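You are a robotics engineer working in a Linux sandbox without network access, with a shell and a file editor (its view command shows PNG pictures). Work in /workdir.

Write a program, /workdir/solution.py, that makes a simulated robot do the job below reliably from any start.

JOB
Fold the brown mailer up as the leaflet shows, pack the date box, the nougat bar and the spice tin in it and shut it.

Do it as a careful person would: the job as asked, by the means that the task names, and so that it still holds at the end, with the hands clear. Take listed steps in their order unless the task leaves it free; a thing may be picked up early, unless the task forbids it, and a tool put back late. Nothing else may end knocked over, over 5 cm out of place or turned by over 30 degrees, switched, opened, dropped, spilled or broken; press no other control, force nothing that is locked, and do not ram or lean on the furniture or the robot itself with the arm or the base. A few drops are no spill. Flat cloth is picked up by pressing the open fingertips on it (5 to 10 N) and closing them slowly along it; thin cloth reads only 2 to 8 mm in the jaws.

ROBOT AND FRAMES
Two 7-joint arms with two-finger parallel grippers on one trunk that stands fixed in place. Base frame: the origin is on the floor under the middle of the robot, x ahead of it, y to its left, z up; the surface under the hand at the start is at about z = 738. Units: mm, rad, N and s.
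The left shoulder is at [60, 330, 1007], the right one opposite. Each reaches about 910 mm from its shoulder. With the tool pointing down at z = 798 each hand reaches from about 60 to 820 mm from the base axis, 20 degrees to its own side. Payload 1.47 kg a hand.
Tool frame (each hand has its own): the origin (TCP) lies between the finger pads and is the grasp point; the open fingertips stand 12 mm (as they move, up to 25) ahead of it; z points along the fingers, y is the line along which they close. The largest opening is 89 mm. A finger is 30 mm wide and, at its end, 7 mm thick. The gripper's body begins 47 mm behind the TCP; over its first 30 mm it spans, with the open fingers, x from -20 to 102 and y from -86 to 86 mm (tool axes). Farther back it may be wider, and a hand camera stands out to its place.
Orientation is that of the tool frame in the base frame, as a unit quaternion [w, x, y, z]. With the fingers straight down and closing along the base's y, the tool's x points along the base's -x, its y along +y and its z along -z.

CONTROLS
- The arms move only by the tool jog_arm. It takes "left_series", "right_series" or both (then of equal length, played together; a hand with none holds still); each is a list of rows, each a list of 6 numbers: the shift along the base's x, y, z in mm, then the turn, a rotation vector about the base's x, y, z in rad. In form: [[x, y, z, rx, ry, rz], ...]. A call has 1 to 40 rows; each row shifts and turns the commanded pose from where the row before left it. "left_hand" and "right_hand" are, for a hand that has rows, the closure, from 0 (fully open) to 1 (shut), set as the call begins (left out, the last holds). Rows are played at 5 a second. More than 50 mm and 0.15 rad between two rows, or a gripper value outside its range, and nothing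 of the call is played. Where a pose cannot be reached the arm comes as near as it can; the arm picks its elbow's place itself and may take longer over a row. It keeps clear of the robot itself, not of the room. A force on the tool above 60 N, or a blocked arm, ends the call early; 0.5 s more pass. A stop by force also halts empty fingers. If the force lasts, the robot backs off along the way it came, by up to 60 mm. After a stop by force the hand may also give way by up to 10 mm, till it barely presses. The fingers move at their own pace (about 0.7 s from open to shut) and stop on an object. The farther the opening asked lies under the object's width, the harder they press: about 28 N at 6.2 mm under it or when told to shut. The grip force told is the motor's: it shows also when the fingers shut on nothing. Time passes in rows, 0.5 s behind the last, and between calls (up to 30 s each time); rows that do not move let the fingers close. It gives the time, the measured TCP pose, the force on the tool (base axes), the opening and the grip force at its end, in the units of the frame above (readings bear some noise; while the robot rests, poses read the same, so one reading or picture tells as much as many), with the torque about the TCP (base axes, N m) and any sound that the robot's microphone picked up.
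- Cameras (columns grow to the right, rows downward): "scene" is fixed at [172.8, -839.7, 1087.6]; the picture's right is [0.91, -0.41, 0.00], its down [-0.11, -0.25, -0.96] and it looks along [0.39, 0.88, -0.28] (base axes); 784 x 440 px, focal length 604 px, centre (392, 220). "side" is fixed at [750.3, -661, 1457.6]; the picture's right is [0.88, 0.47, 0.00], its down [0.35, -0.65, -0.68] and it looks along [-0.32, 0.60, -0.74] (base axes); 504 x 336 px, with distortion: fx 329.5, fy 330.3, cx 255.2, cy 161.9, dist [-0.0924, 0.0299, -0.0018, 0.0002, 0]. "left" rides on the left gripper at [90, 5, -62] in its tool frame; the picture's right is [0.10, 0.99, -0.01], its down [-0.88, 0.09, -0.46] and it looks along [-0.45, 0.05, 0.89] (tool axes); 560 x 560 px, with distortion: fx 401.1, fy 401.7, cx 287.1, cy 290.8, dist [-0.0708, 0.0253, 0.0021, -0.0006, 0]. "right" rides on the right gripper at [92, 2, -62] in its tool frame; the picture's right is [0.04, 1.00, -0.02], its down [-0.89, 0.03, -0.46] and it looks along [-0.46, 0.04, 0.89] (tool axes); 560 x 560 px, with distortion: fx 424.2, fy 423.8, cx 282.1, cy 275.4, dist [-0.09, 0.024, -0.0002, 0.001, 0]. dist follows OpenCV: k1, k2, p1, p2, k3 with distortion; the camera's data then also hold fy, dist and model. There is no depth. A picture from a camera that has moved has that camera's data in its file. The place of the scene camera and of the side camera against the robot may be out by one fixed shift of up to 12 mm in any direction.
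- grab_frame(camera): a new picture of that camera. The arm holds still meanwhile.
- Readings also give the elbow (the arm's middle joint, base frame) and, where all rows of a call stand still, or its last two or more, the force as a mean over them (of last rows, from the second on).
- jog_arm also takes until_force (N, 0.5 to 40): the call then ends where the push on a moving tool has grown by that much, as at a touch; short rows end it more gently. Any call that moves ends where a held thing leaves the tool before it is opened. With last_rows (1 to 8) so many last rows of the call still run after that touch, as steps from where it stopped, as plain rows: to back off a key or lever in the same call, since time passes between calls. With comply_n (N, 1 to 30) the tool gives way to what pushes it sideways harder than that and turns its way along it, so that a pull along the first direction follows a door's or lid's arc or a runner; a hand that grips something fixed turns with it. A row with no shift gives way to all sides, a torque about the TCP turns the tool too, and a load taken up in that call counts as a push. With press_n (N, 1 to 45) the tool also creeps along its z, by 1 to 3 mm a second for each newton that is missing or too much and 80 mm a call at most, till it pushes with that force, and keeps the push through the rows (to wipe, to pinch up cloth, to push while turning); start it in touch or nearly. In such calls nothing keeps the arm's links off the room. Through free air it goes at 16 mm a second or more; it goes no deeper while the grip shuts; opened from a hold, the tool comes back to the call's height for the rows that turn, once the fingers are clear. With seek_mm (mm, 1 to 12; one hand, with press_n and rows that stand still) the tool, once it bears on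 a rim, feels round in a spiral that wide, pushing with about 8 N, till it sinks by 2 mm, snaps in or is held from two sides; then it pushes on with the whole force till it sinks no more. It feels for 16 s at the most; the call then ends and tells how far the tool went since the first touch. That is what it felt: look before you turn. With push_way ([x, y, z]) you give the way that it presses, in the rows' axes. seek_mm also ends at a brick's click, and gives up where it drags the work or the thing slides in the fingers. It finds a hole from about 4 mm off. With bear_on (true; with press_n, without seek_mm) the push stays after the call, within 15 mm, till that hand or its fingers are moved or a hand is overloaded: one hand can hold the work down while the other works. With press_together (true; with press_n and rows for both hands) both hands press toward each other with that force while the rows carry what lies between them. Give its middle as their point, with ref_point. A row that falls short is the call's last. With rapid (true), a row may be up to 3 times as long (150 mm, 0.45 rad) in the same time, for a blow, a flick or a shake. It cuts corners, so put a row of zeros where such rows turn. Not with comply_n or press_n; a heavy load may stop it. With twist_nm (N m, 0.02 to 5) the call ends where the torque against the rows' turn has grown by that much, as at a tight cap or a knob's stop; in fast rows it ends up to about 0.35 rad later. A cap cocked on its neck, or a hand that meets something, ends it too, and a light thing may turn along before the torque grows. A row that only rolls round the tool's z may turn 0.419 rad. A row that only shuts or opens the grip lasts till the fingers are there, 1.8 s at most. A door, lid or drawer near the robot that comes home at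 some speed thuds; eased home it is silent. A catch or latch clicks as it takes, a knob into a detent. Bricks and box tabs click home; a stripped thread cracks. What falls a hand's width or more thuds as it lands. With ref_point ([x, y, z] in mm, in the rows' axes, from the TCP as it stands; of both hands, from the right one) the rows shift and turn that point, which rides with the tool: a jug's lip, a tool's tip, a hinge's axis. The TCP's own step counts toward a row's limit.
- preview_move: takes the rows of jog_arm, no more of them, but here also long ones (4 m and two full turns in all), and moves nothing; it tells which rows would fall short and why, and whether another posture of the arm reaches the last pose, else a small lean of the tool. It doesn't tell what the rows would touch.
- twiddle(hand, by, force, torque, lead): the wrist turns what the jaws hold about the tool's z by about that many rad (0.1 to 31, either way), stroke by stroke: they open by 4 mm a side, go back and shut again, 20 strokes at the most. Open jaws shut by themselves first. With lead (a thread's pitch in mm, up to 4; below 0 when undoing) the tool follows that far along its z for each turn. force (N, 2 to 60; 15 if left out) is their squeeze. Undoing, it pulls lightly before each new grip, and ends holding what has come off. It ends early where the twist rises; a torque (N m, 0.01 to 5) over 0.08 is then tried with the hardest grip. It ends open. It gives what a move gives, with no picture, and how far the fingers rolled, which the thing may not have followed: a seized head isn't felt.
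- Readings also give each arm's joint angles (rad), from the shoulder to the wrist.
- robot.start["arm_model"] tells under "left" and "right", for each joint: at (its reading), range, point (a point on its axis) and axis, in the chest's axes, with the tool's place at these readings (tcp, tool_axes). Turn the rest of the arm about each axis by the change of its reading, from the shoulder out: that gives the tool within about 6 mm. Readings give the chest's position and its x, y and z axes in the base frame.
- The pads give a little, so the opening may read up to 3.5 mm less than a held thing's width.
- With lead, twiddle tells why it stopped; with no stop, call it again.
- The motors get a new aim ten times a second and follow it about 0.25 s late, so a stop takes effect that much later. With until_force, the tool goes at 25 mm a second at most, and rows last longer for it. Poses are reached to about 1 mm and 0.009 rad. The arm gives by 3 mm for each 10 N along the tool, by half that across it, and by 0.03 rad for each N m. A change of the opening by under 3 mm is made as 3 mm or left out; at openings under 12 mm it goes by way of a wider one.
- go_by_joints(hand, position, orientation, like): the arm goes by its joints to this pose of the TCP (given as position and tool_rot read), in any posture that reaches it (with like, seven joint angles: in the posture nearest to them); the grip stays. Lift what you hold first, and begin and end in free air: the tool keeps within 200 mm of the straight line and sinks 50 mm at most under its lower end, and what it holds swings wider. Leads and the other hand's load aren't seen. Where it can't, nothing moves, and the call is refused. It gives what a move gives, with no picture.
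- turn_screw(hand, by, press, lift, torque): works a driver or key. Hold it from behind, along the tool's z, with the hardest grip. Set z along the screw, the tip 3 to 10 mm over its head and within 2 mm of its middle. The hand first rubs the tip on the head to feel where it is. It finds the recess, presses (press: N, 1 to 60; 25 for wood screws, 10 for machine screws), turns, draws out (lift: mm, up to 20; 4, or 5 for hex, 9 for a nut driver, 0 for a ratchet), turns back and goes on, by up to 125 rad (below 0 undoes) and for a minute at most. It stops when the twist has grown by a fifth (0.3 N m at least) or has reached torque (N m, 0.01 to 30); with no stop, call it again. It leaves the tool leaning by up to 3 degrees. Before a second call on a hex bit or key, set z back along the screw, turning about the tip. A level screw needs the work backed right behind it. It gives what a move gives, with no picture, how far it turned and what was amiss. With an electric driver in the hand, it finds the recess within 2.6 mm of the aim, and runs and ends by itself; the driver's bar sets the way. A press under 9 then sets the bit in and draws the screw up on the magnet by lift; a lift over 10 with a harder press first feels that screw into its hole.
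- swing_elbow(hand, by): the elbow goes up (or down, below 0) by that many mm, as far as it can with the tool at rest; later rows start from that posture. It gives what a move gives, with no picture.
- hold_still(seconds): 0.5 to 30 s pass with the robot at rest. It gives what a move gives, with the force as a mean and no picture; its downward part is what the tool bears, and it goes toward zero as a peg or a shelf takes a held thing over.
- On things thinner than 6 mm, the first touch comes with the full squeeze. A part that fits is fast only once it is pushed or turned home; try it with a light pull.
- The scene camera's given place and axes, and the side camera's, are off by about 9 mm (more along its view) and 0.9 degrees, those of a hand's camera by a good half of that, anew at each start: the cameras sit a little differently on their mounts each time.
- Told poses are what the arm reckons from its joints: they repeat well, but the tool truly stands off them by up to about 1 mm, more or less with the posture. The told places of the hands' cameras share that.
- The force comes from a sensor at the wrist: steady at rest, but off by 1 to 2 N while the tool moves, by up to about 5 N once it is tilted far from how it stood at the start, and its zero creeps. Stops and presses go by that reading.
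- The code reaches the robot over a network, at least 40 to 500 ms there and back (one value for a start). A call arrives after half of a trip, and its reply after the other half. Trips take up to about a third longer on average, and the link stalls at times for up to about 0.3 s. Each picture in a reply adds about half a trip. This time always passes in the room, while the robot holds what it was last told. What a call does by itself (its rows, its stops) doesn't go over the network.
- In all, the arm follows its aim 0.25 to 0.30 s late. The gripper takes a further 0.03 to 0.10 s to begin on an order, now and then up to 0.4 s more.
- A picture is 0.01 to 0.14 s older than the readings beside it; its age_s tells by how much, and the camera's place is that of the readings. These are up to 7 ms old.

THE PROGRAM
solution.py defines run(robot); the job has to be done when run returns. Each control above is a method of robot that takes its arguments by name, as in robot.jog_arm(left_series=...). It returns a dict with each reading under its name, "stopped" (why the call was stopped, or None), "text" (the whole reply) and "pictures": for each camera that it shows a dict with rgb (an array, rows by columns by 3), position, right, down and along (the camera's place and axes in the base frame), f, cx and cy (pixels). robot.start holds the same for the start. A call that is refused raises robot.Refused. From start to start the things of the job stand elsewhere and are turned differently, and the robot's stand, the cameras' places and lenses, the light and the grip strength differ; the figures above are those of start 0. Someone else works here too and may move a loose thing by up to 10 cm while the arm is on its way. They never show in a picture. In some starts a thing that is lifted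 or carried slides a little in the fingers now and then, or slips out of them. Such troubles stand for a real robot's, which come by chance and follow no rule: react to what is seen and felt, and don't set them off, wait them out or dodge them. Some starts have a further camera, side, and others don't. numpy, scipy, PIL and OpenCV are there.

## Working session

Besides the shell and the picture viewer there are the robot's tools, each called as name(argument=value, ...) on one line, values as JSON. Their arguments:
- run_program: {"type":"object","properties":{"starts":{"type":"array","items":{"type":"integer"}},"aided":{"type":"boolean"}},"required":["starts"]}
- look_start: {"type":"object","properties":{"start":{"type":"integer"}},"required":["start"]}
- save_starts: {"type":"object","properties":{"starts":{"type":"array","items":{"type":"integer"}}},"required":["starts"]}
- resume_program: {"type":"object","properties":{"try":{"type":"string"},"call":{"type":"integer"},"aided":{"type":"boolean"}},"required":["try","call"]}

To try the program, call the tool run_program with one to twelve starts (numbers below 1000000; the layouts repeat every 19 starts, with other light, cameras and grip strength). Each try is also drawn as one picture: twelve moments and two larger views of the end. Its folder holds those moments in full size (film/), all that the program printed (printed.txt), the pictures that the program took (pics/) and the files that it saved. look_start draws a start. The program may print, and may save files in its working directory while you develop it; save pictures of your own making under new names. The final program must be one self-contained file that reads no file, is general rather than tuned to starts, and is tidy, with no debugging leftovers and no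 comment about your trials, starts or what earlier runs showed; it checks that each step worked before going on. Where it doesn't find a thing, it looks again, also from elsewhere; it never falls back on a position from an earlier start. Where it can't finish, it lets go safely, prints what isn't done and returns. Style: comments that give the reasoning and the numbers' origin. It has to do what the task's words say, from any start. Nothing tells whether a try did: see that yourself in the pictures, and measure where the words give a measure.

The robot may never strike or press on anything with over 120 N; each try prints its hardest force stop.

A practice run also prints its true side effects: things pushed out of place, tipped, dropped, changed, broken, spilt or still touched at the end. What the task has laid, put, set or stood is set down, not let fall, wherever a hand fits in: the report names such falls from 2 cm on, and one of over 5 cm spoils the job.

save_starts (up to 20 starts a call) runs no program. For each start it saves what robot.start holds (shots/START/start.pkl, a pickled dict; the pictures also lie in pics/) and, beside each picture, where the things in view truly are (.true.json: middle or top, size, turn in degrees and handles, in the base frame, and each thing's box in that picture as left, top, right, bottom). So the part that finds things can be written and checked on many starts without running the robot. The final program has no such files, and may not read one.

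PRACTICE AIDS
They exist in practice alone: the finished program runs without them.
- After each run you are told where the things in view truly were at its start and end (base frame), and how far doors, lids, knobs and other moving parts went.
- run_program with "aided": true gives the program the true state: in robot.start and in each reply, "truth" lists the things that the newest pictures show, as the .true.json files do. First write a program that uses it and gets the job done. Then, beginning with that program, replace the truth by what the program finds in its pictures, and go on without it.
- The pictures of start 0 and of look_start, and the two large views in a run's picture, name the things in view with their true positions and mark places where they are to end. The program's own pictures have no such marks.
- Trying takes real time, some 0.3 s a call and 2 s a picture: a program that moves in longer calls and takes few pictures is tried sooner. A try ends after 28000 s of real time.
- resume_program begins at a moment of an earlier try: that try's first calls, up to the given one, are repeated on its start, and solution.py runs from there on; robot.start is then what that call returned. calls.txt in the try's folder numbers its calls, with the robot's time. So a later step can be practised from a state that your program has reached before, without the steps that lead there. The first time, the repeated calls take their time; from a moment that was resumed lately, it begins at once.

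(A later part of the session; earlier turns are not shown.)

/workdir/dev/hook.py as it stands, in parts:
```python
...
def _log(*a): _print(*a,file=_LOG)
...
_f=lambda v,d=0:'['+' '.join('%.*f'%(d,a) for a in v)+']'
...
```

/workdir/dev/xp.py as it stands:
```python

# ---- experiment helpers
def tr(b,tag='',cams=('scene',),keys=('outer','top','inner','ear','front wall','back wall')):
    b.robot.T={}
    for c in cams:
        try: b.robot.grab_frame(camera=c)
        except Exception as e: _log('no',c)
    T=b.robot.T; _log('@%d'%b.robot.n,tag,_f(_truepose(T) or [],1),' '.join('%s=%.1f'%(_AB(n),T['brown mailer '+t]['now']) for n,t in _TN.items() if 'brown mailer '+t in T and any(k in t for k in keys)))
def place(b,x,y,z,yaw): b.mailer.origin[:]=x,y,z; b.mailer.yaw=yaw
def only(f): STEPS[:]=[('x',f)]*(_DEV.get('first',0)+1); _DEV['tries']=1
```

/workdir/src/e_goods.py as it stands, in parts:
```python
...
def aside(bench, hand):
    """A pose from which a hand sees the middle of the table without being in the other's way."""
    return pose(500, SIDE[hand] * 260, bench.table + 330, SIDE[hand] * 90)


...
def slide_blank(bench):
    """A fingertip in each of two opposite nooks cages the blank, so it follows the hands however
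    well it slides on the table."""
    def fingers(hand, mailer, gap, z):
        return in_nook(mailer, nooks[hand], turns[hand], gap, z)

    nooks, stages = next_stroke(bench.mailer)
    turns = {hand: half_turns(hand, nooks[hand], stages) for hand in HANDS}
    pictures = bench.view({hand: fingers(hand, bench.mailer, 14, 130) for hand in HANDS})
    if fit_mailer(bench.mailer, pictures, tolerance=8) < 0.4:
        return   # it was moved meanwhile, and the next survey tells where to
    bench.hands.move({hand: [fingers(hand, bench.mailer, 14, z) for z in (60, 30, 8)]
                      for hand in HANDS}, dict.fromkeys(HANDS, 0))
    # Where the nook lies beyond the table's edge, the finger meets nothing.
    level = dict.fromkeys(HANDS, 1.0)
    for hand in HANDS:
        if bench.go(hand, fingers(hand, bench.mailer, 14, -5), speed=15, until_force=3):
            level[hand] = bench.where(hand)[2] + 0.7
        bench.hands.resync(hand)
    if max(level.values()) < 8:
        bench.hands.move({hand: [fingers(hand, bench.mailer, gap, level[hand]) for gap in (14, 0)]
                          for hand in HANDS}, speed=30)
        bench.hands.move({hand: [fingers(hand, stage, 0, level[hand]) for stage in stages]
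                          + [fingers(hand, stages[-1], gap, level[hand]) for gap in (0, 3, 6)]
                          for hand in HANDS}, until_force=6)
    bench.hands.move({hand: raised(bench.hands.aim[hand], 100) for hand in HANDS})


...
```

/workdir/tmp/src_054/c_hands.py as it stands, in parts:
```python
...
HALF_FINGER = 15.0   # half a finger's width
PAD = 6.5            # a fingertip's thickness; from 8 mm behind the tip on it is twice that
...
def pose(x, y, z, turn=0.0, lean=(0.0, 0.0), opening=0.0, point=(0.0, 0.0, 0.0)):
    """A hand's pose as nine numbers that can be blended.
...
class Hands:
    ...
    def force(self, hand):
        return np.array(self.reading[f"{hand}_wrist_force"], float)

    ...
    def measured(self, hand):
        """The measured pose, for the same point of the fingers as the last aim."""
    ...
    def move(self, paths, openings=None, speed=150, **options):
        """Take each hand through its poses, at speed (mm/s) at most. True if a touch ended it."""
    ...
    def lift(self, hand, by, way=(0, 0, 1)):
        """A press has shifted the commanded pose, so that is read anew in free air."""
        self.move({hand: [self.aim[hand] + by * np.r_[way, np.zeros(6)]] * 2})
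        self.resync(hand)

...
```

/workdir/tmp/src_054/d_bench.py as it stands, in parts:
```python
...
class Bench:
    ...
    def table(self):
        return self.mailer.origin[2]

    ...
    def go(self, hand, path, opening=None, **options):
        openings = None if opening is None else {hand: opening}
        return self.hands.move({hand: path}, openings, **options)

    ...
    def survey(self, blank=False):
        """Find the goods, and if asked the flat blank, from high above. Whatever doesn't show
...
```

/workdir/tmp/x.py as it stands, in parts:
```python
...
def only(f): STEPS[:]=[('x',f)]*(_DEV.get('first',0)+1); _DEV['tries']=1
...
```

```bash
cd /workdir; cat > tmp/x1.py <<'E'
def x(b):
    H=b.hands; h='right'
    H.move({'left':aside(b,'left')})
    Y=-180
    def f(x,z,turn): return pose(x,Y,b.table+z,turn)
    b.go(h,[f(225,z,90) for z in (60,20,-6)],0)
    b.go(h,f(330,-6,90),until_force=4); e=H.measured(h)[0]+PAD; _log('>> edge',e)
    b.go(h,[f(e-15,-6,90),f(e-15,10,90)])
    for turn,half in ((90,PAD),(0,HALF_FINGER)):
        b.go(h,[f(e+5,15,turn),f(e+5,6,turn)])
        b.go(h,f(e+5,-5,turn),speed=15,until_force=3); z0=H.measured(h)[2]-b.table; _log('>> z0',z0)
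        for lev in (-.4,-.8,-1.3,-1.8,-2.5):
            b.go(h,[f(H.aim[h][0]-2,5,turn),f(e-half-8,5,turn)]+[f(e-half-8,z0+lev,turn)]*3)
            z=H.measured(h)[2]-b.table-z0
            t=b.go(h,f(e-half+10,z0+lev,turn),until_force=15)
            _log('>> turn',turn,'level',lev,'was %.1f'%z,'touch',t,'got %.1f z %.1f'%(H.measured(h)[0]-e+half,H.measured(h)[2]-b.table-z0),_f(H.force(h),1))
        H.lift(h,20)
    b.go(h,aside(b,h))
    slide_blank(b); b.survey(blank=True); slide_blank(b); b.survey(blank=True)
only(x)
E
sed -i 's/bench.where(hand)\[2\] + 0.7/bench.where(hand)[2] - 0.4/; s/dict.fromkeys(HANDS, 1.0)/dict.fromkeys(HANDS, 0.2)/; s/for hand in HANDS}, until_force=6)/for hand in HANDS}, until_force=15)/' src/e_goods.py
cat dev/xp.py tmp/x1.py > tmp/x.py; echo "_DEV['fd']=1" >> tmp/x.py; dev/mk first=1 run=056_start7 extra=tmp/x.py
```

```text
resume at call 21
```

resume_program(try="056_start7", call=45, aided=true)

```text
start 7: the program ran to its end; ended at 208 s after 61 calls; force stops 0; side effects: none; picture: runs/057_start7/film.png
truly, at the start (base frame, mm): brown mailer middle [487.0, 98.0, 736.0], turned -167.0 degrees; date box middle [582.0, -391.0, 744.0], turned 117.0 degrees; brown mailer inside top [488.0, 94.0, 738.0], turned -167.0 degrees; nougat bar middle [539.0, 413.0, 743.0], turned -158.0 degrees; spice tin middle [472.0, -254.0, 744.0], turned 109.0 degrees; brown mailer right lid wing middle [427.0, -91.0, 736.0], turned to 0.0 degrees (shut 90.0, open 0.0); brown mailer tuck flap middle [544.0, -145.0, 736.0], turned to -0.0 degrees (shut 90.0, open 0.0); brown mailer lid middle [525.0, -67.0, 736.0], turned to -0.0 degrees (shut 90.0, open 0.0); brown mailer right back ear middle [397.0, -9.0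, 736.0], turned to 0.0 degrees (shut 90.0, open 0.0); brown mailer back wall middle [506.0, 15.0, 736.0], turned to -0.0 degrees (shut 90.0, open 0.0); brown mailer left lid wing middle [624.0, -45.0, 736.0], turned to 0.0 degrees (shut 90.0, open 0.0); brown mailer front wall middle [467.0, 181.0, 736.0], turned to 0.0 degrees (shut 90.0, open 0.0); brown mailer right front ear middle [358.0, 155.0, 736.0], turned to -0.0 degrees (shut 90.0, open 0.0); brown mailer right outer wall middle [370.0, 71.0, 736.0], turned to -0.0 degrees (shut 90.0, open 0.0); brown mailer right wall top middle [338.0, 64.0, 736.0], turned to -0.0 degrees (shut 90.0, open 0.0); brown mailer right inner wall middle [307.0, 56.0, 736.0], turned to -0.0 degrees (shut 90.0, open 0.0)
truly, at the end (base frame, mm): brown mailer middle [512.0, -1.0, 736.0], turned 90.0 degrees; date box middle [582.0, -391.0, 744.0], turned 117.0 degrees; brown mailer inside top [508.0, -1.0, 738.0], turned 90.0 degrees; nougat bar middle [539.0, 413.0, 743.0], turned -158.0 degrees; spice tin middle [428.0, -321.0, 744.0], turned 64.0 degrees; brown mailer left inner wall middle [513.0, -185.0, 736.0], turned to 0.0 degrees (shut 90.0, open 0.0); brown mailer left wall top middle [513.0, -153.0, 736.0], turned to 0.2 degrees (shut 90.0, open 0.0); brown mailer right inner wall middle [511.0, 184.0, 736.0], turned to 0.0 degrees (shut 90.0, open 0.0); brown mailer right wall top middle [511.0, 152.0, 736.0], turned to 0.0 degrees (shut 90.0, open 0.0); brown mailer left outer wall middle [513.0, -121.0, 736.0], turned to 0.0 degrees (shut 90.0, open 0.0); brown mailer right outer wall middle [511.0, 120.0, 736.0], turned to 0.0 degrees (shut 90.0, open 0.0); brown mailer left front ear middle [597.0, -112.0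, 736.0], turned to 0.1 degrees (shut 90.0, open 0.0); brown mailer right front ear middle [596.0, 112.0, 736.0], turned to 0.1 degrees (shut 90.0, open 0.0); brown mailer left back ear middle [429.0, -113.0, 736.0], turned to 0.0 degrees (shut 90.0, open 0.0); brown mailer right back ear middle [427.0, 111.0, 736.0], turned to 0.5 degrees (shut 90.0, open 0.0)
truly, parts that move: brown mailer right lid wing turns from 90 (shut) to 0 (open) degrees: 0 at the start, 0 to 0.1 on the way, 0.1 at the end; brown mailer tuck flap turns from 90 (shut) to 0 (open) degrees: -0 at the start, -0 to -0 on the way, 0 at the end; brown mailer lid turns from 90 (shut) to 0 (open) degrees: -0 at the start, -0 to -0 on the way, 0 at the end; brown mailer right back ear turns from 90 (shut) to 0 (open) degrees: 0 at the start, 0 to 0.5 on the way, 0.5 at the end; brown mailer back wall turns from 90 (shut) to 0 (open) degrees: -0 at the start, -0 to -0 on the way, -0 at the end; brown mailer left lid wing turns from 90 (shut) to 0 (open) degrees: 0 at the start, 0 to 0.1 on the way, 0.1 at the end; brown mailer front wall turns from 90 (shut) to 0 (open) degrees: 0 at the start, 0 to 0 on the way, 0 at the end; brown mailer right front ear turns from 90 (shut) to 0 (open) degrees: -0 at the start, -0 to 0.1 on the way, 0.1 at the end
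The mailer is folded, packed and shut.
```

```bash
cd /workdir; grep ">>\|##" runs/057*/log.txt; dev/sl 057 1
```

```text
>> edge 317.5
>> z0 -0.22336262824296682
>> turn 90 level -0.4 was 0.2 touch False got 9.6 z 0.0 [0.0 0.3 0.2]
>> turn 90 level -0.8 was -0.5 touch False got 9.5 z 0.0 [-1.6 0.3 2.6]
>> turn 90 level -1.3 was -1.6 touch True got 5.6 z 0.0 [0.7 -1.1 4.1]
>> turn 90 level -1.8 was -3.7 touch True got 0.1 z -3.6 [-1.3 0.5 0.4]
>> turn 90 level -2.5 was -2.2 touch True got 3.5 z -0.1 [0.9 -0.3 5.1]
>> z0 -0.12336265777446442
>> turn 0 level -0.4 was -0.7 touch False got 10.4 z 0.0 [0.0 0.4 0.3]
>> turn 0 level -0.8 was -0.6 touch True got 1.4 z -0.1 [-0.4 0.5 1.8]
>> turn 0 level -1.3 was -2.2 touch True got 0.8 z -2.4 [-1.6 0.1 0.4]
>> turn 0 level -1.8 was -1.8 touch True got 0.8 z -1.6 [-1.6 0.5 0.5]
>> turn 0 level -2.5 was -2.6 touch True got 0.7 z -2.6 [-1.2 0.7 0.6]
## The mailer is folded, packed and shut.
## end t207 real 112 cpu 5
== /workdir/runs/057_start7
 57 :979 t144 L[-168.8 -78.0 0.1]F[1.0 0.5 0.5] stopped in row 5 (left hand): touch
 58 :979 t146 R[170.7 78.7 -0.5]F[-0.5 -0.2 0.2] stopped in row 5 (right hand): touch
 59 :983 t148 L[-154.9 -65.2 0.2]F[0.3 -0.1 0.2] R[155.2 64.6 -0.2]F[0.8 -0.5 1.0] 
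 60 :985 t154 L[-137.5 14.3 0.2]F[0.9 -0.2 -0.1] R[209.6 70.4 -1.1]F[-0.1 -0.4 -0.4] 
@67 survey [462.4 52.3 734.9 179.3] err[1.6 0.9 -0.3] sh[0.75 0.77] 
 72 :979 t180 L[168.1 -78.8 -7.0]F[0.7 0.8 -0.1] 
 73 :979 t182 R[-167.4 77.4 -0.7]F[0.1 -0.2 0.5] stopped in row 5 (right hand): touch
 74 :983 t184 L[154.9 -64.8 0.3]F[0.8 1.0 -0.3] R[-155.1 64.9 -0.6]F[0.1 0.2 2.1] 
 75 :985 t198 L[-120.0 -110.4 0.1]F[1.0 0.9 -0.5] R[19.2 212.5 -0.1]F[-0.4 -1.8 2.7] 
@82 survey [513.0 0.0 734.9 90.4] err[0.6 0.7 0.1] sh[0.76 0.77] 
```

```bash
cd /workdir
cat dev/sm; dev/sm 054_start6 150 | tail -n +8
```

```text
#!/bin/bash
# short summary of a run's logs: sm 036 [width]
for f in /workdir/runs/$1*/log.txt; do echo "--- $f"; grep "^==\|^##\|^@[0-9]* look\|^@[0-9]* calib\|heard\|OOR\|over 60\|blocked" $f | cut -c1-${2:-190}; done
@212 look [507.7 -1.2 732.1 90.5] err[0.0 -1.2 0.2] sh[0.74 0.74] 
@216 look [508.0 -0.7 732.1 90.5] err[-0.2 -0.7 0.0] sh[0.57 0.57 0.57 0.57] 
@222 look [505.3 0.3 732.1 89.8] err[-0.1 -0.5 0.2] sh[0.58 0.57 0.58 0.57] F=26(26)
== 4 lift the lid's edge (try 0) call 225 t441
@227 look [507.1 0.6 732.1 90.0] err[-0.0 -0.4 0.0] sh[0.76 0.76] F=25(26)
@231 look [506.8 0.2 732.1 90.1] err[-0.4 -0.8 0.1] sh[0.64 0.63 0.64 0.63] F=24(26)
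@238 look [506.0 1.1 732.1 88.6] err[-0.4 -0.5 0.1] sh[0.63 0.63 0.63 0.63] F=24(26) B=14(14)
== 5 fold up the front and the back wall (try 0) call 241 t485
@243 look [505.7 0.4 732.1 88.9] err[-0.4 -0.4 0.1] sh[0.75 0.75] F=25(26) B=14
@247 look [505.5 0.5 732.1 89.1] err[-0.1 -0.6 -0.0] sh[0.73 0.73 0.73 0.73] F=25(26) B=14(14)
@254 look [502.8 1.5 732.1 88.2] err[0.1 -0.6 0.2] sh[0.73 0.74 0.73 0.74] F=73(73) B=14(14)
@256 look [502.7 1.1 732.1 88.2] err[0.0 -1.0 0.3] sh[0.74 0.73 0.74 0.73] F=73(73) B=14(14)
@263 look [505.4 1.8 732.1 88.9] err[0.0 -0.3 -0.1] sh[0.75 0.77 0.75 0.77] F=73(73) B=75(74)
== 6 fold in the right ears (try 0) call 266 t594
@268 look [504.8 1.7 732.1 88.8] err[-0.2 -0.5 0.1] sh[0.88 0.88] F=73 B=74
@272 look [505.6 1.3 732.1 88.7] err[1.0 -1.3 0.2] sh[0.80 0.80 0.80 0.80] F=73(73) B=73(74)
@279 look [505.0 1.8 732.1 88.4] err[1.3 -1.0 -0.1] sh[0.75 0.81 0.75 0.81] F=71(70) B=73(74) RFE=100
@281 look [504.8 1.3 732.1 88.3] err[1.2 -1.5 -0.2] sh[0.80 0.79 0.80 0.79] F=71(70) B=73(74) RFE=100
@288 look [506.0 1.8 732.1 88.8] err[0.7 -1.3 -0.2] sh[0.55 0.73 0.55 0.73] F=71(70) B=69(70) RFE=100 RBE=92
== 7 fold in the left ears (try 0) call 291 t680
@293 look [504.6 2.7 732.1 89.0] err[0.6 -0.2 0.2] sh[0.69 0.69] F=71 B=71 RFE=100(93) RBE=92(89)
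@297 look [504.3 4.0 732.1 89.0] err[0.4 1.0 0.2] sh[0.67 0.75 0.67 0.75] F=70(70) B=70(70) RFE=100(93) RBE=92(89)
@304 look [503.3 3.9 732.1 89.3] err[-0.0 1.0 0.3] sh[0.71 0.71 0.71 0.71] F=71(70) B=70(70) LFE=94 RFE=100(93) RBE=92(89)
@306 look [503.4 3.9 732.1 89.3] err[0.0 1.0 0.3] sh[0.72 0.72 0.72 0.72] F=71(70) B=70(70) LFE=94 RFE=100(93) RBE=92(89)
@313 look [504.7 3.6 732.1 89.0] err[0.5 1.6 0.2] sh[0.69 0.71 0.69 0.71] F=71(70) B=71(71) LFE=94 LBE=94 RFE=100(93) RBE=92(89)
== 8 raise the left outer wall (try 0) call 316 t767
@318 look [504.5 2.8 732.1 89.0] err[0.5 1.0 0.2] sh[0.74 0.74 0.74 0.74] F=71 B=71 LFE=94(90) LBE=94(90) RFE=100(93) RBE=92(89)
@328 look [505.3 3.6 732.1 88.7] err[0.5 0.9 0.0] sh[0.74 0.74] F=84(84) B=84(85)
@330 look [505.3 3.9 732.1 88.6] err[0.6 1.2 -0.1] sh[0.74 0.74 0.74 0.74] F=84(84) B=84(85)
@341 look [504.5 2.5 732.1 88.5] err[0.5 -0.6 -0.3] sh[0.66 0.81 0.66 0.81] F=73 B=74 LO=42(41)
== 9 fold the right side wall (try 0) call 341 t827
@343 look [504.2 2.4 732.1 88.5] err[0.2 -0.7 -0.3] sh[0.79 0.80 0.79 0.80] F=73 B=74 LO=42(41)
@353 look [505.6 1.3 732.1 88.6] err[0.2 -0.5 0.2] sh[0.71 0.71] F=82(82) B=85(86) LO=42(28)
@357 look [507.1 9.9 732.1 89.0] err[0.7 -1.1 0.0] sh[0.63 0.67 0.63 0.67] F=73(72) B=73(74) LO=42(30)
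@367 look [507.3 8.9 732.1 89.3] err[-0.0 -0.9 0.3] sh[0.69 0.69] F=86(86) B=84(84) LO=42(30)
@369 look [507.3 8.9 732.1 89.2] err[-0.1 -0.7 0.0] sh[0.69 0.68 0.69 0.68] F=86(86) B=84(84) LO=42(30)
 384 lock_inner_wall:1356 t913 L[87.7 3.1 3.3]F[-1 1 16]w3.2/24 R[-87.5 33.9 27.9]F[-0 -2 -2]w13.7/0.5 heard: click, click
== 10 fold the left side wall (try 0) call 391 t928
@393 look [507.0 19.0 732.1 90.1] err[1.3 -0.0 -0.2] sh[0.54 0.51] F=89 B=89 LO=42(30)
@397 look [505.9 21.5 732.1 90.0] err[-0.4 2.6 0.1] sh[0.53 0.60 0.53 0.60] F=89(88) B=89(88) LO=34
 411 lock_inner_wall:1356 t977 L[87.1 34.0 27.8]F[1 -1 -0]w13.3/0.8 R[-89.4 -4.0 6.7]F[1 1 14]w9.7/28 heard: click, click
== 11 fold the tuck flap and the left wing (try 0) call 418 t992
@420 look [505.4 17.5 732.1 89.8] err[0.4 0.5 -0.2] sh[0.90 0.90] F=89 B=89
@425 look [504.4 17.2 732.1 90.2] err[-0.2 0.5 -0.2] sh[0.79 0.79 0.79 0.79] F=89(91) B=89(89)
@435 look [507.6 15.8 732.1 91.0] err[4.3 -0.1 1.1] sh[0.69 0.69 0.69 0.69] F=89(90) B=89(90) T=72
@437 look [504.1 17.6 732.1 90.8] err[0.7 1.6 0.6] sh[0.64 0.63 0.64 0.63] F=89(91) B=89(90) T=72(73)
@451 look [504.7 15.7 732.1 90.1] err[0.2 1.8 -0.1] sh[0.41 0.43 0.41 0.43] F=89(91) B=89(90) T=72(73) LW=92
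== 12 fold the right wing and lean the lid back (try 0) call 454 t1105
@456 look [503.1 13.9 732.1 90.5] err[-0.9 -0.1 0.5] sh[0.91 0.91] F=89 B=89 T=72(73) LW=92(90)
@461 look [503.2 12.8 732.1 90.5] err[-0.1 -0.7 -0.2] sh[0.58 0.58 0.58 0.58] F=89(91) B=89(90) T=72(73) LW=92(90)
@475 look [504.4 15.2 732.1 90.7] err[1.1 -0.9 0.5] sh[0.42 0.44 0.42 0.44] F=89(91) B=89(90) T=72(73) LW=92(90) RW=92
@477 look [502.9 15.6 732.1 90.8] err[-0.4 -0.2 0.4] sh[0.87 0.87 0.87 0.87] F=89(91) B=89(90) T=72 LW=92(90) RW=92
@487 look [503.2 15.4 732.1 90.1] err[0.5 0.1 -0.3] sh[0.72 0.75 0.72 0.75] F=89(91) B=89(90) L=-38 T=72 LW=92(90) RW=92
== 13 pack the date box (try 0) call 490 t1214
@552 look [502.7 15.1 732.1 90.5] err[0.5 -0.4 -0.2] sh[0.76 0.76] F=89(91) B=89(90) L=-38(-40) T=72(73) LW=92(90) RW=92(90)
@555 look [503.4 15.2 732.1 90.8] err[1.1 -0.5 0.3] sh[0.57 0.57] F=89(91) B=89(90) L=-38(-40) T=72 LW=92(90) RW=92(90)
@563 look [502.8 15.7 732.1 90.6] err[0.8 -0.4 -0.1] sh[0.65 0.65] F=89 B=89 L=-38(-40) T=72(73) LW=92(90) RW=92(90)
@571 look [499.2 17.0 732.1 91.3] err[1.2 -1.2 0.1] sh[0.70 0.70] F=89 B=89 L=-38(-39) T=72(73) LW=92(90) RW=92(90)
== 14 pack the nougat bar (try 0) call 573 t1354
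@625 look [499.2 18.0 732.1 91.1] err[1.2 0.0 -0.2] sh[0.75 0.75] F=89 B=89 L=-38 T=72(73) LW=92 RW=92(90)
@628 look [499.0 17.7 732.1 91.0] err[0.6 -0.1 -0.5] sh[0.61 0.60] F=89(90) B=89(90) L=-38(-39) T=72 LW=92(90) RW=92(90)
@636 look [499.8 16.1 732.1 91.1] err[0.8 -0.8 -0.1] sh[0.61 0.61] F=89 B=89 L=-38(-39) T=72(73) LW=92(90) RW=92(90)
== 15 pack the spice tin (try 0) call 638 t1459
@647 look [500.1 16.4 732.1 91.7] err[1.0 -0.9 0.3] sh[0.78 0.78] F=89(90) B=89(90) L=-38(-39) T=72(73) LW=92(90) RW=92(90)
@650 look [500.3 16.6 732.1 91.9] err[1.4 -0.5 0.5] sh[0.74 0.74] F=89(90) B=89(90) L=-38(-39) T=72 LW=92(90) RW=92(90)
@657 look [500.4 16.5 732.1 91.4] err[1.4 -0.6 0.2] sh[0.68 0.68] F=89 B=89 L=-38(-39) T=72(73) LW=92(90) RW=92(90)
== 16 shut the lid (try 0) call 659 t1502
@661 look [499.8 17.9 732.1 91.1] err[0.8 0.5 -0.2] sh[0.76 0.76 0.76 0.76] F=89 B=89 L=-38(-39) T=72(73) LW=92(90) RW=92(90)
@665 look [499.7 17.7 732.1 91.0] err[0.4 0.1 -0.5] sh[0.74 0.74 0.74 0.74] F=89(90) B=89(90) L=-38(-39) T=72(73) LW=92(90) RW=92(90)
@684 look [499.5 21.0 732.1 93.1] err[1.2 0.3 -0.4] sh[0.85 0.85 0.85 0.85] F=89 B=89 LW=92(90) RW=92(90)
## The mailer is folded, packed and shut.
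## end t1567 real 2461 cpu 43
```

```bash
cd /workdir; cp -r src tmp/src_058; dev/mk tries=3
```

```text
(no output)
```

run_program(starts=[8,9,11,12,32,14], aided=true)

```text
start 8: the program ran to its end; ended at 1286 s after 592 calls; force stops 1, the hardest at 60 N; side effects: none; picture: runs/058_start8/film.png
truly, at the start (base frame, mm): brown mailer middle [482.0, -111.0, 735.0], turned -39.0 degrees; date box middle [416.0, 316.0, 743.0], turned 2.0 degrees; brown mailer inside top [485.0, -108.0, 737.0], turned -39.0 degrees; nougat bar middle [715.0, -334.0, 742.0], turned -105.0 degrees; spice tin middle [360.0, -269.0, 743.0], turned -64.0 degrees; brown mailer right front ear middle [516.0, -247.0, 735.0], turned to -0.0 degrees (shut 90.0, open 0.0); brown mailer front wall middle [429.0, -177.0, 735.0], turned to 0.0 degrees (shut 90.0, open 0.0); brown mailer right outer wall middle [575.0, -187.0, 735.0], turned to -0.0 degrees (shut 90.0, open 0.0); brown mailer right wall top middle [601.0, -207.0, 735.0], turned to 0.0 degrees (shut 90.0, open 0.0); brown mailer right inner wall middle [625.0, -227.0, 735.0], turned to 0.0 degrees (shut 90.0, open 0.0); brown mailer left lid wing middle [512.0, 85.0, 735.0], turned to 0.0 degrees (shut 90.0, open 0.0); brown mailer left back ear middle [448.0, 25.0, 735.0], turned to 0.0 degrees (shut 90.0, open 0.0); brown mailer left front ear middle [342.0, -106.0, 735.0], turned to -0.0 degrees (shut 90.0, open 0.0); brown mailer right back ear middle [623.0, -117.0, 735.0], turned to 0.0 degrees (shut 90.0, open 0.0); brown mailer left wall top middle [364.0, -15.0, 735.0], turned to 0.0 degrees (shut 90.0, open 0.0); brown mailer left inner wall middle [339.0, 5.0, 735.0], turned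 to 0.0 degrees (shut 90.0, open 0.0)
truly, at the end (base frame, mm): brown mailer middle [498.0, 18.0, 735.0], turned 85.0 degrees; date box middle [467.0, 24.0, 746.0], turned 85.0 degrees; brown mailer inside top [494.0, 18.0, 737.0], turned 85.0 degrees; nougat bar middle [516.0, 15.0, 745.0], turned -96.0 degrees; spice tin middle [488.0, 17.0, 764.0], turned -68.0 degrees; brown mailer right wall top middle [506.0, 105.0, 793.0], turned to 93.7 degrees (shut 90.0, open 0.0); brown mailer left wall top middle [489.0, -69.0, 793.0], turned to 91.1 degrees (shut 90.0, open 0.0); brown mailer left front ear middle [521.0, -72.0, 763.0], turned to 89.5 degrees (shut 90.0, open 0.0); brown mailer right outer wall middle [506.0, 109.0, 764.0], turned to 89.5 degrees (shut 90.0, open 0.0); brown mailer right front ear middle [538.0, 102.0, 763.0], turned to 89.5 degrees (shut 90.0, open 0.0); brown mailer left outer wall middle [489.0, -73.0, 764.0], turned to 89.5 degrees (shut 90.0, open 0.0); brown mailer right lid wing middle [505.0, 97.0, 770.0], turned to 89.7 degrees (shut 90.0, open 0.0); brown mailer right inner wall middle [506.0, 101.0, 764.0], turned to 85.5 degrees (shut 90.0, open 0.0); brown mailer left inner wall middle [490.0, -66.0, 765.0], turned to 88.2 degrees (shut 90.0, open 0.0); brown mailer left lid wing middle [490.0, -61.0, 770.0], turned to 91.2 degrees (shut 90.0, open 0.0); brown mailer right back ear middle [475.0, 108.0, 762.0], turned to 89.5 degrees (shut 90.0, open 0.0)
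truly, parts that move: brown mailer right front ear turns from 90 (shut) to 0 (open) degrees: -0 at the start, -0 to 150.4 on the way, 89.5 at the end; brown mailer front wall turns from 90 (shut) to 0 (open) degrees: 0 at the start, 0 to 129.7 on the way, 89.4 at the end; brown mailer right outer wall turns from 90 (shut) to 0 (open) degrees: -0 at the start, -0.5 to 90.4 on the way, 89.5 at the end; brown mailer right wall top turns from 90 (shut) to 0 (open) degrees: 0 at the start, -0.3 to 99.4 on the way, 93.7 at the end; brown mailer right inner wall turns from 90 (shut) to 0 (open) degrees: 0 at the start, 0 to 103.3 on the way, 85.5 at the end; brown mailer left lid wing turns from 90 (shut) to 0 (open) degrees: 0 at the start, -0.3 to 153.6 on the way, 91.2 at the end; brown mailer left back ear turns from 90 (shut) to 0 (open) degrees: 0 at the start, 0 to 149.5 on the way, 89.5 at the end; brown mailer left front ear turns from 90 (shut) to 0 (open) degrees: -0 at the start, -0 to 156.6 on the way, 89.5 at the end
Setback while trying to lift the lid's edge: the back crease isn't bent far enough
Setback while trying to lift the lid's edge: stopped in row 3 (left hand): the force on the tool passed its limit at 60 N (the readings are from after the stop); the commanded pose is now the measured one
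The mailer is folded, packed and shut.

start 9: the program ran to its end; ended at 1163 s after 567 calls; force stops 0; side effects: date box was let fall 3 cm into its place; picture: runs/058_start9/film.png
truly, at the start (base frame, mm): brown mailer middle [534.0, 62.0, 745.0], turned -148.0 degrees; date box middle [629.0, -299.0, 752.0], turned -144.0 degrees; brown mailer inside top [536.0, 58.0, 746.0], turned -148.0 degrees; nougat bar middle [401.0, 281.0, 752.0], turned -136.0 degrees; spice tin middle [453.0, -292.0, 752.0], turned 148.0 degrees; brown mailer tuck flap middle [668.0, -149.0, 745.0], turned to -0.0 degrees (shut 90.0, open 0.0); brown mailer right lid wing middle [540.0, -136.0, 745.0], turned to 0.0 degrees (shut 90.0, open 0.0); brown mailer lid middle [625.0, -82.0, 745.0], turned to -0.0 degrees (shut 90.0, open 0.0); brown mailer front wall middle [488.0, 134.0, 745.0], turned to 0.0 degrees (shut 90.0, open 0.0); brown mailer right front ear middle [394.0, 73.0, 745.0], turned to -0.0 degrees (shut 90.0, open 0.0); brown mailer right back ear middle [484.0, -70.0, 745.0], turned to 0.0 degrees (shut 90.0, open 0.0); brown mailer left front ear middle [584.0, 193.0, 745.0], turned to -0.0 degrees (shut 90.0, open 0.0); brown mailer right outer wall middle [433.0, -3.0, 745.0], turned to -0.0 degrees (shut 90.0, open 0.0); brown mailer back wall middle [580.0, -11.0, 745.0], turned to -0.0 degrees (shut 90.0, open 0.0); brown mailer left lid wing middle [710.0, -28.0, 745.0], turned to 0.0 degrees (shut 90.0, open 0.0); brown mailer right wall top middle [405.0, -20.0, 745.0], turned to 0.0 degrees (shut 90.0, open 0.0)
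truly, at the end (base frame, mm): brown mailer middle [497.0, 11.0, 745.0], turned 87.0 degrees; date box middle [469.0, 17.0, 755.0], turned -92.0 degrees; brown mailer inside top [493.0, 11.0, 746.0], turned 87.0 degrees; nougat bar middle [516.0, 11.0, 755.0], turned -93.0 degrees; spice tin middle [486.0, 14.0, 773.0], turned 100.0 degrees; brown mailer right wall top middle [502.0, 99.0, 803.0], turned to 93.2 degrees (shut 90.0, open 0.0); brown mailer left wall top middle [493.0, -76.0, 803.0], turned to 90.0 degrees (shut 90.0, open 0.0); brown mailer left front ear middle [525.0, -78.0, 773.0], turned to 89.5 degrees (shut 90.0, open 0.0); brown mailer right outer wall middle [502.0, 102.0, 774.0], turned to 89.5 degrees (shut 90.0, open 0.0); brown mailer left outer wall middle [493.0, -80.0, 774.0], turned to 89.5 degrees (shut 90.0, open 0.0); brown mailer right lid wing middle [501.0, 91.0, 779.0], turned to 90.3 degrees (shut 90.0, open 0.0); brown mailer left inner wall middle [493.0, -73.0, 774.0], turned to 89.3 degrees (shut 90.0, open 0.0); brown mailer left lid wing middle [493.0, -68.0, 779.0], turned to 90.9 degrees (shut 90.0, open 0.0); brown mailer left back ear middle [462.0, -75.0, 772.0], turned to 89.5 degrees (shut 90.0, open 0.0); brown mailer lid middle [497.0, 11.0, 801.0], turned to 91.4 degrees (shut 90.0, open 0.0); brown mailer front wall middle [554.0, 8.0, 774.0], turned to 89.2 degrees (shut 90.0, open 0.0)
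truly, parts that move: brown mailer tuck flap turns from 90 (shut) to 0 (open) degrees: -0 at the start, -1.4 to 123.3 on the way, 88.2 at the end; brown mailer right lid wing turns from 90 (shut) to 0 (open) degrees: 0 at the start, 0 to 152.4 on the way, 90.3 at the end; brown mailer lid turns from 90 (shut) to 0 (open) degrees: -0 at the start, -68.5 to 91.4 on the way, 91.4 at the end; brown mailer front wall turns from 90 (shut) to 0 (open) degrees: 0 at the start, 0 to 131.3 on the way, 89.2 at the end; brown mailer right front ear turns from 90 (shut) to 0 (open) degrees: -0 at the start, -0 to 150.6 on the way, 89.5 at the end; brown mailer right back ear turns from 90 (shut) to 0 (open) degrees: 0 at the start, 0 to 152.7 on the way, 89.5 at the end; brown mailer left front ear turns from 90 (shut) to 0 (open) degrees: -0 at the start, -0 to 154.4 on the way, 89.5 at the end; brown mailer right outer wall turns from 90 (shut) to 0 (open) degrees: -0 at the start, -0.7 to 90.4 on the way, 89.5 at the end
The mailer is folded, packed and shut.

start 11: the program ran to its end; ended at 1197 s after 615 calls; force stops 0; side effects: none; picture: runs/058_start11/film.png
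truly, at the start (base frame, mm): brown mailer middle [479.0, 86.0, 740.0], turned -98.0 degrees; date box middle [677.0, 269.0, 747.0], turned -31.0 degrees; brown mailer inside top [483.0, 85.0, 741.0], turned -98.0 degrees; nougat bar middle [535.0, -165.0, 747.0], turned -145.0 degrees; spice tin middle [422.0, -286.0, 747.0], turned -60.0 degrees; brown mailer right inner wall middle [455.0, -97.0, 740.0], turned to 0.0 degrees (shut 90.0, open 0.0); brown mailer left front ear middle [411.0, 208.0, 740.0], turned to -0.0 degrees (shut 90.0, open 0.0); brown mailer left outer wall middle [495.0, 205.0, 740.0], turned to -0.0 degrees (shut 90.0, open 0.0); brown mailer right wall top middle [459.0, -65.0, 740.0], turned to 0.0 degrees (shut 90.0, open 0.0); brown mailer left wall top middle [500.0, 237.0, 740.0], turned to 0.0 degrees (shut 90.0, open 0.0); brown mailer front wall middle [395.0, 97.0, 740.0], turned to 0.0 degrees (shut 90.0, open 0.0); brown mailer right back ear middle [548.0, -37.0, 740.0], turned to 0.0 degrees (shut 90.0, open 0.0); brown mailer left inner wall middle [504.0, 268.0, 740.0], turned to 0.0 degrees (shut 90.0, open 0.0); brown mailer right outer wall middle [463.0, -33.0, 740.0], turned to -0.0 degrees (shut 90.0, open 0.0); brown mailer right lid wing middle [635.0, -37.0, 740.0], turned to 0.0 degrees (shut 90.0, open 0.0); brown mailer left back ear middle [578.0, 186.0, 740.0], turned to 0.0 degrees (shut 90.0, open 0.0)
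truly, at the end (base frame, mm): brown mailer middle [498.0, 16.0, 740.0], turned 92.0 degrees; date box middle [466.0, 14.0, 750.0], turned -88.0 degrees; brown mailer inside top [494.0, 15.0, 741.0], turned 92.0 degrees; nougat bar middle [516.0, 17.0, 750.0], turned -86.0 degrees; spice tin middle [488.0, 14.0, 768.0], turned -55.0 degrees; brown mailer left wall top middle [501.0, -72.0, 798.0], turned to 90.0 degrees (shut 90.0, open 0.0); brown mailer right wall top middle [494.0, 103.0, 798.0], turned to 94.1 degrees (shut 90.0, open 0.0); brown mailer left outer wall middle [502.0, -75.0, 769.0], turned to 89.5 degrees (shut 90.0, open 0.0); brown mailer left front ear middle [533.0, -71.0, 768.0], turned to 89.5 degrees (shut 90.0, open 0.0); brown mailer right front ear middle [526.0, 104.0, 768.0], turned to 89.5 degrees (shut 90.0, open 0.0); brown mailer left lid wing middle [502.0, -64.0, 779.0], turned to 90.2 degrees (shut 90.0, open 0.0); brown mailer right outer wall middle [494.0, 107.0, 769.0], turned to 89.5 degrees (shut 90.0, open 0.0); brown mailer left inner wall middle [501.0, -68.0, 769.0], turned to 89.3 degrees (shut 90.0, open 0.0); brown mailer right lid wing middle [496.0, 95.0, 779.0], turned to 90.6 degrees (shut 90.0, open 0.0); brown mailer right inner wall middle [494.0, 99.0, 769.0], turned to 85.2 degrees (shut 90.0, open 0.0); brown mailer left back ear middle [470.0, -73.0, 767.0], turned to 89.5 degrees (shut 90.0, open 0.0)
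truly, parts that move: brown mailer right inner wall turns from 90 (shut) to 0 (open) degrees: 0 at the start, 0 to 109.1 on the way, 85.2 at the end; brown mailer left front ear turns from 90 (shut) to 0 (open) degrees: -0 at the start, -0 to 155.9 on the way, 89.5 at the end; brown mailer left outer wall turns from 90 (shut) to 0 (open) degrees: -0 at the start, -0 to 90.3 on the way, 89.5 at the end; brown mailer right wall top turns from 90 (shut) to 0 (open) degrees: 0 at the start, -0.3 to 99.6 on the way, 94.1 at the end; brown mailer left wall top turns from 90 (shut) to 0 (open) degrees: 0 at the start, -0.3 to 99.3 on the way, 90 at the end; brown mailer front wall turns from 90 (shut) to 0 (open) degrees: 0 at the start, 0 to 122.3 on the way, 89.2 at the end; brown mailer right back ear turns from 90 (shut) to 0 (open) degrees: 0 at the start, 0 to 150.9 on the way, 89.5 at the end; brown mailer left inner wall turns from 90 (shut) to 0 (open) degrees: 0 at the start, 0 to 108 on the way, 89.3 at the end
The mailer is folded, packed and shut.

start 12: the program ran to its end; ended at 1602 s after 686 calls; force stops 0; side effects: none; picture: runs/058_start12/film.png
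truly, at the start (base frame, mm): brown mailer middle [449.0, 134.0, 746.0], turned -53.0 degrees; date box middle [570.0, -274.0, 753.0], turned -21.0 degrees; brown mailer inside top [453.0, 136.0, 747.0], turned -53.0 degrees; nougat bar middle [515.0, 407.0, 753.0], turned 7.0 degrees; spice tin middle [489.0, -147.0, 753.0], turned -41.0 degrees; brown mailer left outer wall middle [377.0, 229.0, 746.0], turned to -0.0 degrees (shut 90.0, open 0.0); brown mailer left wall top middle [357.0, 255.0, 746.0], turned to 0.0 degrees (shut 90.0, open 0.0); brown mailer left back ear middle [448.0, 274.0, 746.0], turned to 0.0 degrees (shut 90.0, open 0.0); brown mailer left inner wall middle [337.0, 280.0, 746.0], turned to 0.0 degrees (shut 90.0, open 0.0); brown mailer left front ear middle [314.0, 172.0, 746.0], turned to -0.0 degrees (shut 90.0, open 0.0); brown mailer right front ear middle [451.0, -7.0, 746.0], turned to -0.0 degrees (shut 90.0, open 0.0); brown mailer back wall middle [517.0, 186.0, 746.0], turned to -0.0 degrees (shut 90.0, open 0.0); brown mailer front wall middle [382.0, 82.0, 746.0], turned to 0.0 degrees (shut 90.0, open 0.0); brown mailer left lid wing middle [523.0, 317.0, 746.0], turned to 0.0 degrees (shut 90.0, open 0.0); brown mailer lid middle [584.0, 237.0, 746.0], turned to -0.0 degrees (shut 90.0, open 0.0); brown mailer right wall top middle [542.0, 13.0, 746.0], turned to 0.0 degrees (shut 90.0, open 0.0)
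truly, at the end (base frame, mm): brown mailer middle [508.0, 27.0, 746.0], turned 92.0 degrees; date box middle [477.0, 30.0, 756.0], turned 92.0 degrees; brown mailer inside top [504.0, 27.0, 747.0], turned 92.0 degrees; nougat bar middle [526.0, 28.0, 756.0], turned 90.0 degrees; spice tin middle [496.0, 25.0, 774.0], turned -71.0 degrees; brown mailer left wall top middle [511.0, -61.0, 804.0], turned to 91.1 degrees (shut 90.0, open 0.0); brown mailer right wall top middle [506.0, 115.0, 803.0], turned to 94.7 degrees (shut 90.0, open 0.0); brown mailer left outer wall middle [511.0, -64.0, 775.0], turned to 89.5 degrees (shut 90.0, open 0.0); brown mailer right front ear middle [538.0, 116.0, 774.0], turned to 89.5 degrees (shut 90.0, open 0.0); brown mailer right outer wall middle [506.0, 118.0, 775.0], turned to 89.6 degrees (shut 90.0, open 0.0); brown mailer left front ear middle [543.0, -60.0, 774.0], turned to 89.5 degrees (shut 90.0, open 0.0); brown mailer left inner wall middle [511.0, -57.0, 775.0], turned to 88.2 degrees (shut 90.0, open 0.0); brown mailer left lid wing middle [510.0, -52.0, 780.0], turned to 91.2 degrees (shut 90.0, open 0.0); brown mailer right inner wall middle [506.0, 111.0, 775.0], turned to 84.6 degrees (shut 90.0, open 0.0); brown mailer right lid wing middle [506.0, 105.0, 780.0], turned to 93.1 degrees (shut 90.0, open 0.0); brown mailer left back ear middle [480.0, -61.0, 773.0], turned to 89.5 degrees (shut 90.0, open 0.0)
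truly, parts that move: brown mailer left outer wall turns from 90 (shut) to 0 (open) degrees: -0 at the start, -0 to 90.4 on the way, 89.5 at the end; brown mailer left wall top turns from 90 (shut) to 0 (open) degrees: 0 at the start, -0.3 to 99.4 on the way, 91.1 at the end; brown mailer left back ear turns from 90 (shut) to 0 (open) degrees: 0 at the start, 0 to 152.6 on the way, 89.5 at the end; brown mailer left inner wall turns from 90 (shut) to 0 (open) degrees: 0 at the start, -0.1 to 107.8 on the way, 88.2 at the end; brown mailer left front ear turns from 90 (shut) to 0 (open) degrees: -0 at the start, -0 to 152.4 on the way, 89.5 at the end; brown mailer right front ear turns from 90 (shut) to 0 (open) degrees: -0 at the start, -0 to 150.5 on the way, 89.5 at the end; brown mailer back wall turns from 90 (shut) to 0 (open) degrees: -0 at the start, -0 to 129.4 on the way, 91.3 at the end; brown mailer front wall turns from 90 (shut) to 0 (open) degrees: 0 at the start, 0 to 128.7 on the way, 89.2 at the end
Setback while trying to shut the lid: the lid doesn't stay down
Setback while trying to shut the lid: the lid doesn't stay down
The mailer is folded, packed and shut.

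start 32: the program ran to its end; ended at 679 s after 241 calls; force stops 0; side effects: none; picture: runs/058_start32/film.png
truly, at the start (base frame, mm): brown mailer middle [600.0, 165.0, 745.0], turned 168.0 degrees; date box middle [757.0, -125.0, 752.0], turned 172.0 degrees; brown mailer inside top [599.0, 161.0, 746.0], turned 168.0 degrees; nougat bar middle [550.0, 460.0, 752.0], turned 17.0 degrees; spice tin middle [601.0, -245.0, 752.0], turned -80.0 degrees; brown mailer tuck flap middle [549.0, -80.0, 745.0], turned to -0.0 degrees (shut 90.0, open 0.0); brown mailer right lid wing middle [466.0, 18.0, 745.0], turned to 0.0 degrees (shut 90.0, open 0.0); brown mailer lid middle [565.0, -1.0, 745.0], turned to -0.0 degrees (shut 90.0, open 0.0); brown mailer right back ear middle [473.0, 105.0, 745.0], turned to 0.0 degrees (shut 90.0, open 0.0); brown mailer right inner wall middle [420.0, 202.0, 745.0], turned to 0.0 degrees (shut 90.0, open 0.0); brown mailer back wall middle [582.0, 81.0, 745.0], turned to -0.0 degrees (shut 90.0, open 0.0); brown mailer right wall top middle [451.0, 196.0, 745.0], turned to 0.0 degrees (shut 90.0, open 0.0); brown mailer left lid wing middle [664.0, -23.0, 745.0], turned to 0.0 degrees (shut 90.0, open 0.0); brown mailer right front ear middle [507.0, 270.0, 745.0], turned to -0.0 degrees (shut 90.0, open 0.0); brown mailer right outer wall middle [482.0, 189.0, 745.0], turned to -0.0 degrees (shut 90.0, open 0.0); brown mailer left back ear middle [693.0, 59.0, 745.0], turned to 0.0 degrees (shut 90.0, open 0.0)
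truly, at the end (base frame, mm): brown mailer middle [500.0, 0.0, 745.0], turned 87.0 degrees; date box middle [710.0, -298.0, 752.0], turned 90.0 degrees; brown mailer inside top [496.0, 0.0, 746.0], turned 87.0 degrees; nougat bar middle [550.0, 460.0, 752.0], turned 17.0 degrees; spice tin middle [609.0, -310.0, 752.0], turned -80.0 degrees; brown mailer right inner wall middle [510.0, 184.0, 745.0], turned to 0.2 degrees (shut 90.0, open 0.0); brown mailer left inner wall middle [491.0, -184.0, 745.0], turned to -0.1 degrees (shut 90.0, open 0.0); brown mailer right wall top middle [508.0, 152.0, 745.0], turned to -0.3 degrees (shut 90.0, open 0.0); brown mailer right front ear middle [571.0, 109.0, 771.0], turned to -0.0 degrees (shut 90.0, open 0.0); brown mailer left wall top middle [492.0, -152.0, 745.0], turned to -0.1 degrees (shut 90.0, open 0.0); brown mailer left front ear middle [537.0, -89.0, 779.0], turned to 92.1 degrees (shut 90.0, open 0.0); brown mailer right lid wing middle [403.0, 106.0, 849.0], turned to 0.6 degrees (shut 90.0, open 0.0); brown mailer right outer wall middle [506.0, 120.0, 745.0], turned to 0.0 degrees (shut 90.0, open 0.0); brown mailer left outer wall middle [494.0, -120.0, 745.0], turned to 0.2 degrees (shut 90.0, open 0.0); brown mailer left lid wing middle [393.0, -95.0, 849.0], turned to -0.0 degrees (shut 90.0, open 0.0); brown mailer right back ear middle [438.0, 116.0, 770.0], turned to 0.0 degrees (shut 90.0, open 0.0)
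truly, parts that move: brown mailer tuck flap turns from 90 (shut) to 0 (open) degrees: -0 at the start, -0 to 1.2 on the way, 1 at the end; brown mailer right lid wing turns from 90 (shut) to 0 (open) degrees: 0 at the start, 0 to 0.6 on the way, 0.6 at the end; brown mailer lid turns from 90 (shut) to 0 (open) degrees: -0 at the start, -1.6 to 1 on the way, 0.8 at the end; brown mailer right back ear turns from 90 (shut) to 0 (open) degrees: 0 at the start, 0 to 0 on the way, 0 at the end; brown mailer right inner wall turns from 90 (shut) to 0 (open) degrees: 0 at the start, 0 to 0.4 on the way, 0.2 at the end; brown mailer back wall turns from 90 (shut) to 0 (open) degrees: -0 at the start, -0.5 to 131.8 on the way, 65.8 at the end; brown mailer right wall top turns from 90 (shut) to 0 (open) degrees: 0 at the start, -0.3 to 0 on the way, -0.3 at the end; brown mailer left lid wing turns from 90 (shut) to 0 (open) degrees: 0 at the start, 0 to 0.3 on the way, -0 at the end
Setback while trying to fold in the right ears: the right back ear crease isn't bent far enough
Setback while trying to fold in the right ears: the right back ear crease isn't bent far enough
Setback while trying to fold in the right ears: the right back ear crease isn't bent far enough

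start 14: the program ran to its end; ended at 1126 s after 559 calls; force stops 0; side effects: none; picture: runs/058_start14/film.png
truly, at the start (base frame, mm): brown mailer middle [456.0, -60.0, 751.0], turned 12.0 degrees; date box middle [467.0, -348.0, 758.0], turned -21.0 degrees; brown mailer inside top [455.0, -56.0, 752.0], turned 12.0 degrees; nougat bar middle [509.0, 308.0, 757.0], turned 8.0 degrees; spice tin middle [317.0, -236.0, 758.0], turned -60.0 degrees; brown mailer lid middle [421.0, 106.0, 751.0], turned to -0.0 degrees (shut 90.0, open 0.0); brown mailer left lid wing middle [322.0, 85.0, 751.0], turned to 0.0 degrees (shut 90.0, open 0.0); brown mailer left front ear middle [364.0, -166.0, 751.0], turned to -0.0 degrees (shut 90.0, open 0.0); brown mailer back wall middle [438.0, 24.0, 751.0], turned to -0.0 degrees (shut 90.0, open 0.0); brown mailer left back ear middle [329.0, -1.0, 751.0], turned to 0.0 degrees (shut 90.0, open 0.0); brown mailer tuck flap middle [404.0, 184.0, 751.0], turned to -0.0 degrees (shut 90.0, open 0.0); brown mailer front wall middle [474.0, -143.0, 751.0], turned to 0.0 degrees (shut 90.0, open 0.0); brown mailer right lid wing middle [519.0, 128.0, 751.0], turned to 0.0 degrees (shut 90.0, open 0.0); brown mailer left outer wall middle [339.0, -85.0, 751.0], turned to -0.0 degrees (shut 90.0, open 0.0); brown mailer right back ear middle [548.0, 46.0, 751.0], turned to 0.0 degrees (shut 90.0, open 0.0); brown mailer left wall top middle [307.0, -92.0, 751.0], turned to -0.0 degrees (shut 90.0, open 0.0)
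truly, at the end (base frame, mm): brown mailer middle [488.0, 5.0, 751.0], turned 92.0 degrees; date box middle [457.0, 2.0, 761.0], turned -88.0 degrees; brown mailer inside top [484.0, 5.0, 752.0], turned 92.0 degrees; nougat bar middle [505.0, 6.0, 760.0], turned 92.0 degrees; spice tin middle [475.0, 2.0, 779.0], turned -74.0 degrees; brown mailer left wall top middle [490.0, -83.0, 809.0], turned to 90.0 degrees (shut 90.0, open 0.0); brown mailer right wall top middle [486.0, 92.0, 809.0], turned to 94.9 degrees (shut 90.0, open 0.0); brown mailer left front ear middle [522.0, -82.0, 779.0], turned to 89.5 degrees (shut 90.0, open 0.0); brown mailer right front ear middle [518.0, 93.0, 779.0], turned to 89.5 degrees (shut 90.0, open 0.0); brown mailer left outer wall middle [491.0, -86.0, 780.0], turned to 89.5 degrees (shut 90.0, open 0.0); brown mailer right outer wall middle [486.0, 96.0, 780.0], turned to 89.6 degrees (shut 90.0, open 0.0); brown mailer left inner wall middle [490.0, -79.0, 780.0], turned to 89.3 degrees (shut 90.0, open 0.0); brown mailer left lid wing middle [490.0, -75.0, 785.0], turned to 90.1 degrees (shut 90.0, open 0.0); brown mailer right lid wing middle [485.0, 85.0, 785.0], turned to 89.3 degrees (shut 90.0, open 0.0); brown mailer right inner wall middle [486.0, 89.0, 780.0], turned to 85.4 degrees (shut 90.0, open 0.0); brown mailer left back ear middle [459.0, -84.0, 778.0], turned to 89.5 degrees (shut 90.0, open 0.0)
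truly, parts that move: brown mailer lid turns from 90 (shut) to 0 (open) degrees: -0 at the start, -70.3 to 91.5 on the way, 91.5 at the end; brown mailer left lid wing turns from 90 (shut) to 0 (open) degrees: 0 at the start, 0 to 151.9 on the way, 90.1 at the end; brown mailer left front ear turns from 90 (shut) to 0 (open) degrees: -0 at the start, -0 to 153.1 on the way, 89.5 at the end; brown mailer back wall turns from 90 (shut) to 0 (open) degrees: -0 at the start, -0 to 128.3 on the way, 91.2 at the end; brown mailer left back ear turns from 90 (shut) to 0 (open) degrees: 0 at the start, 0 to 151.3 on the way, 89.5 at the end; brown mailer tuck flap turns from 90 (shut) to 0 (open) degrees: -0 at the start, -0 to 124.2 on the way, 88 at the end; brown mailer front wall turns from 90 (shut) to 0 (open) degrees: 0 at the start, 0 to 129.2 on the way, 89.3 at the end; brown mailer right lid wing turns from 90 (shut) to 0 (open) degrees: 0 at the start, 0 to 150.9 on the way, 89.3 at the end
The mailer is folded, packed and shut.
```

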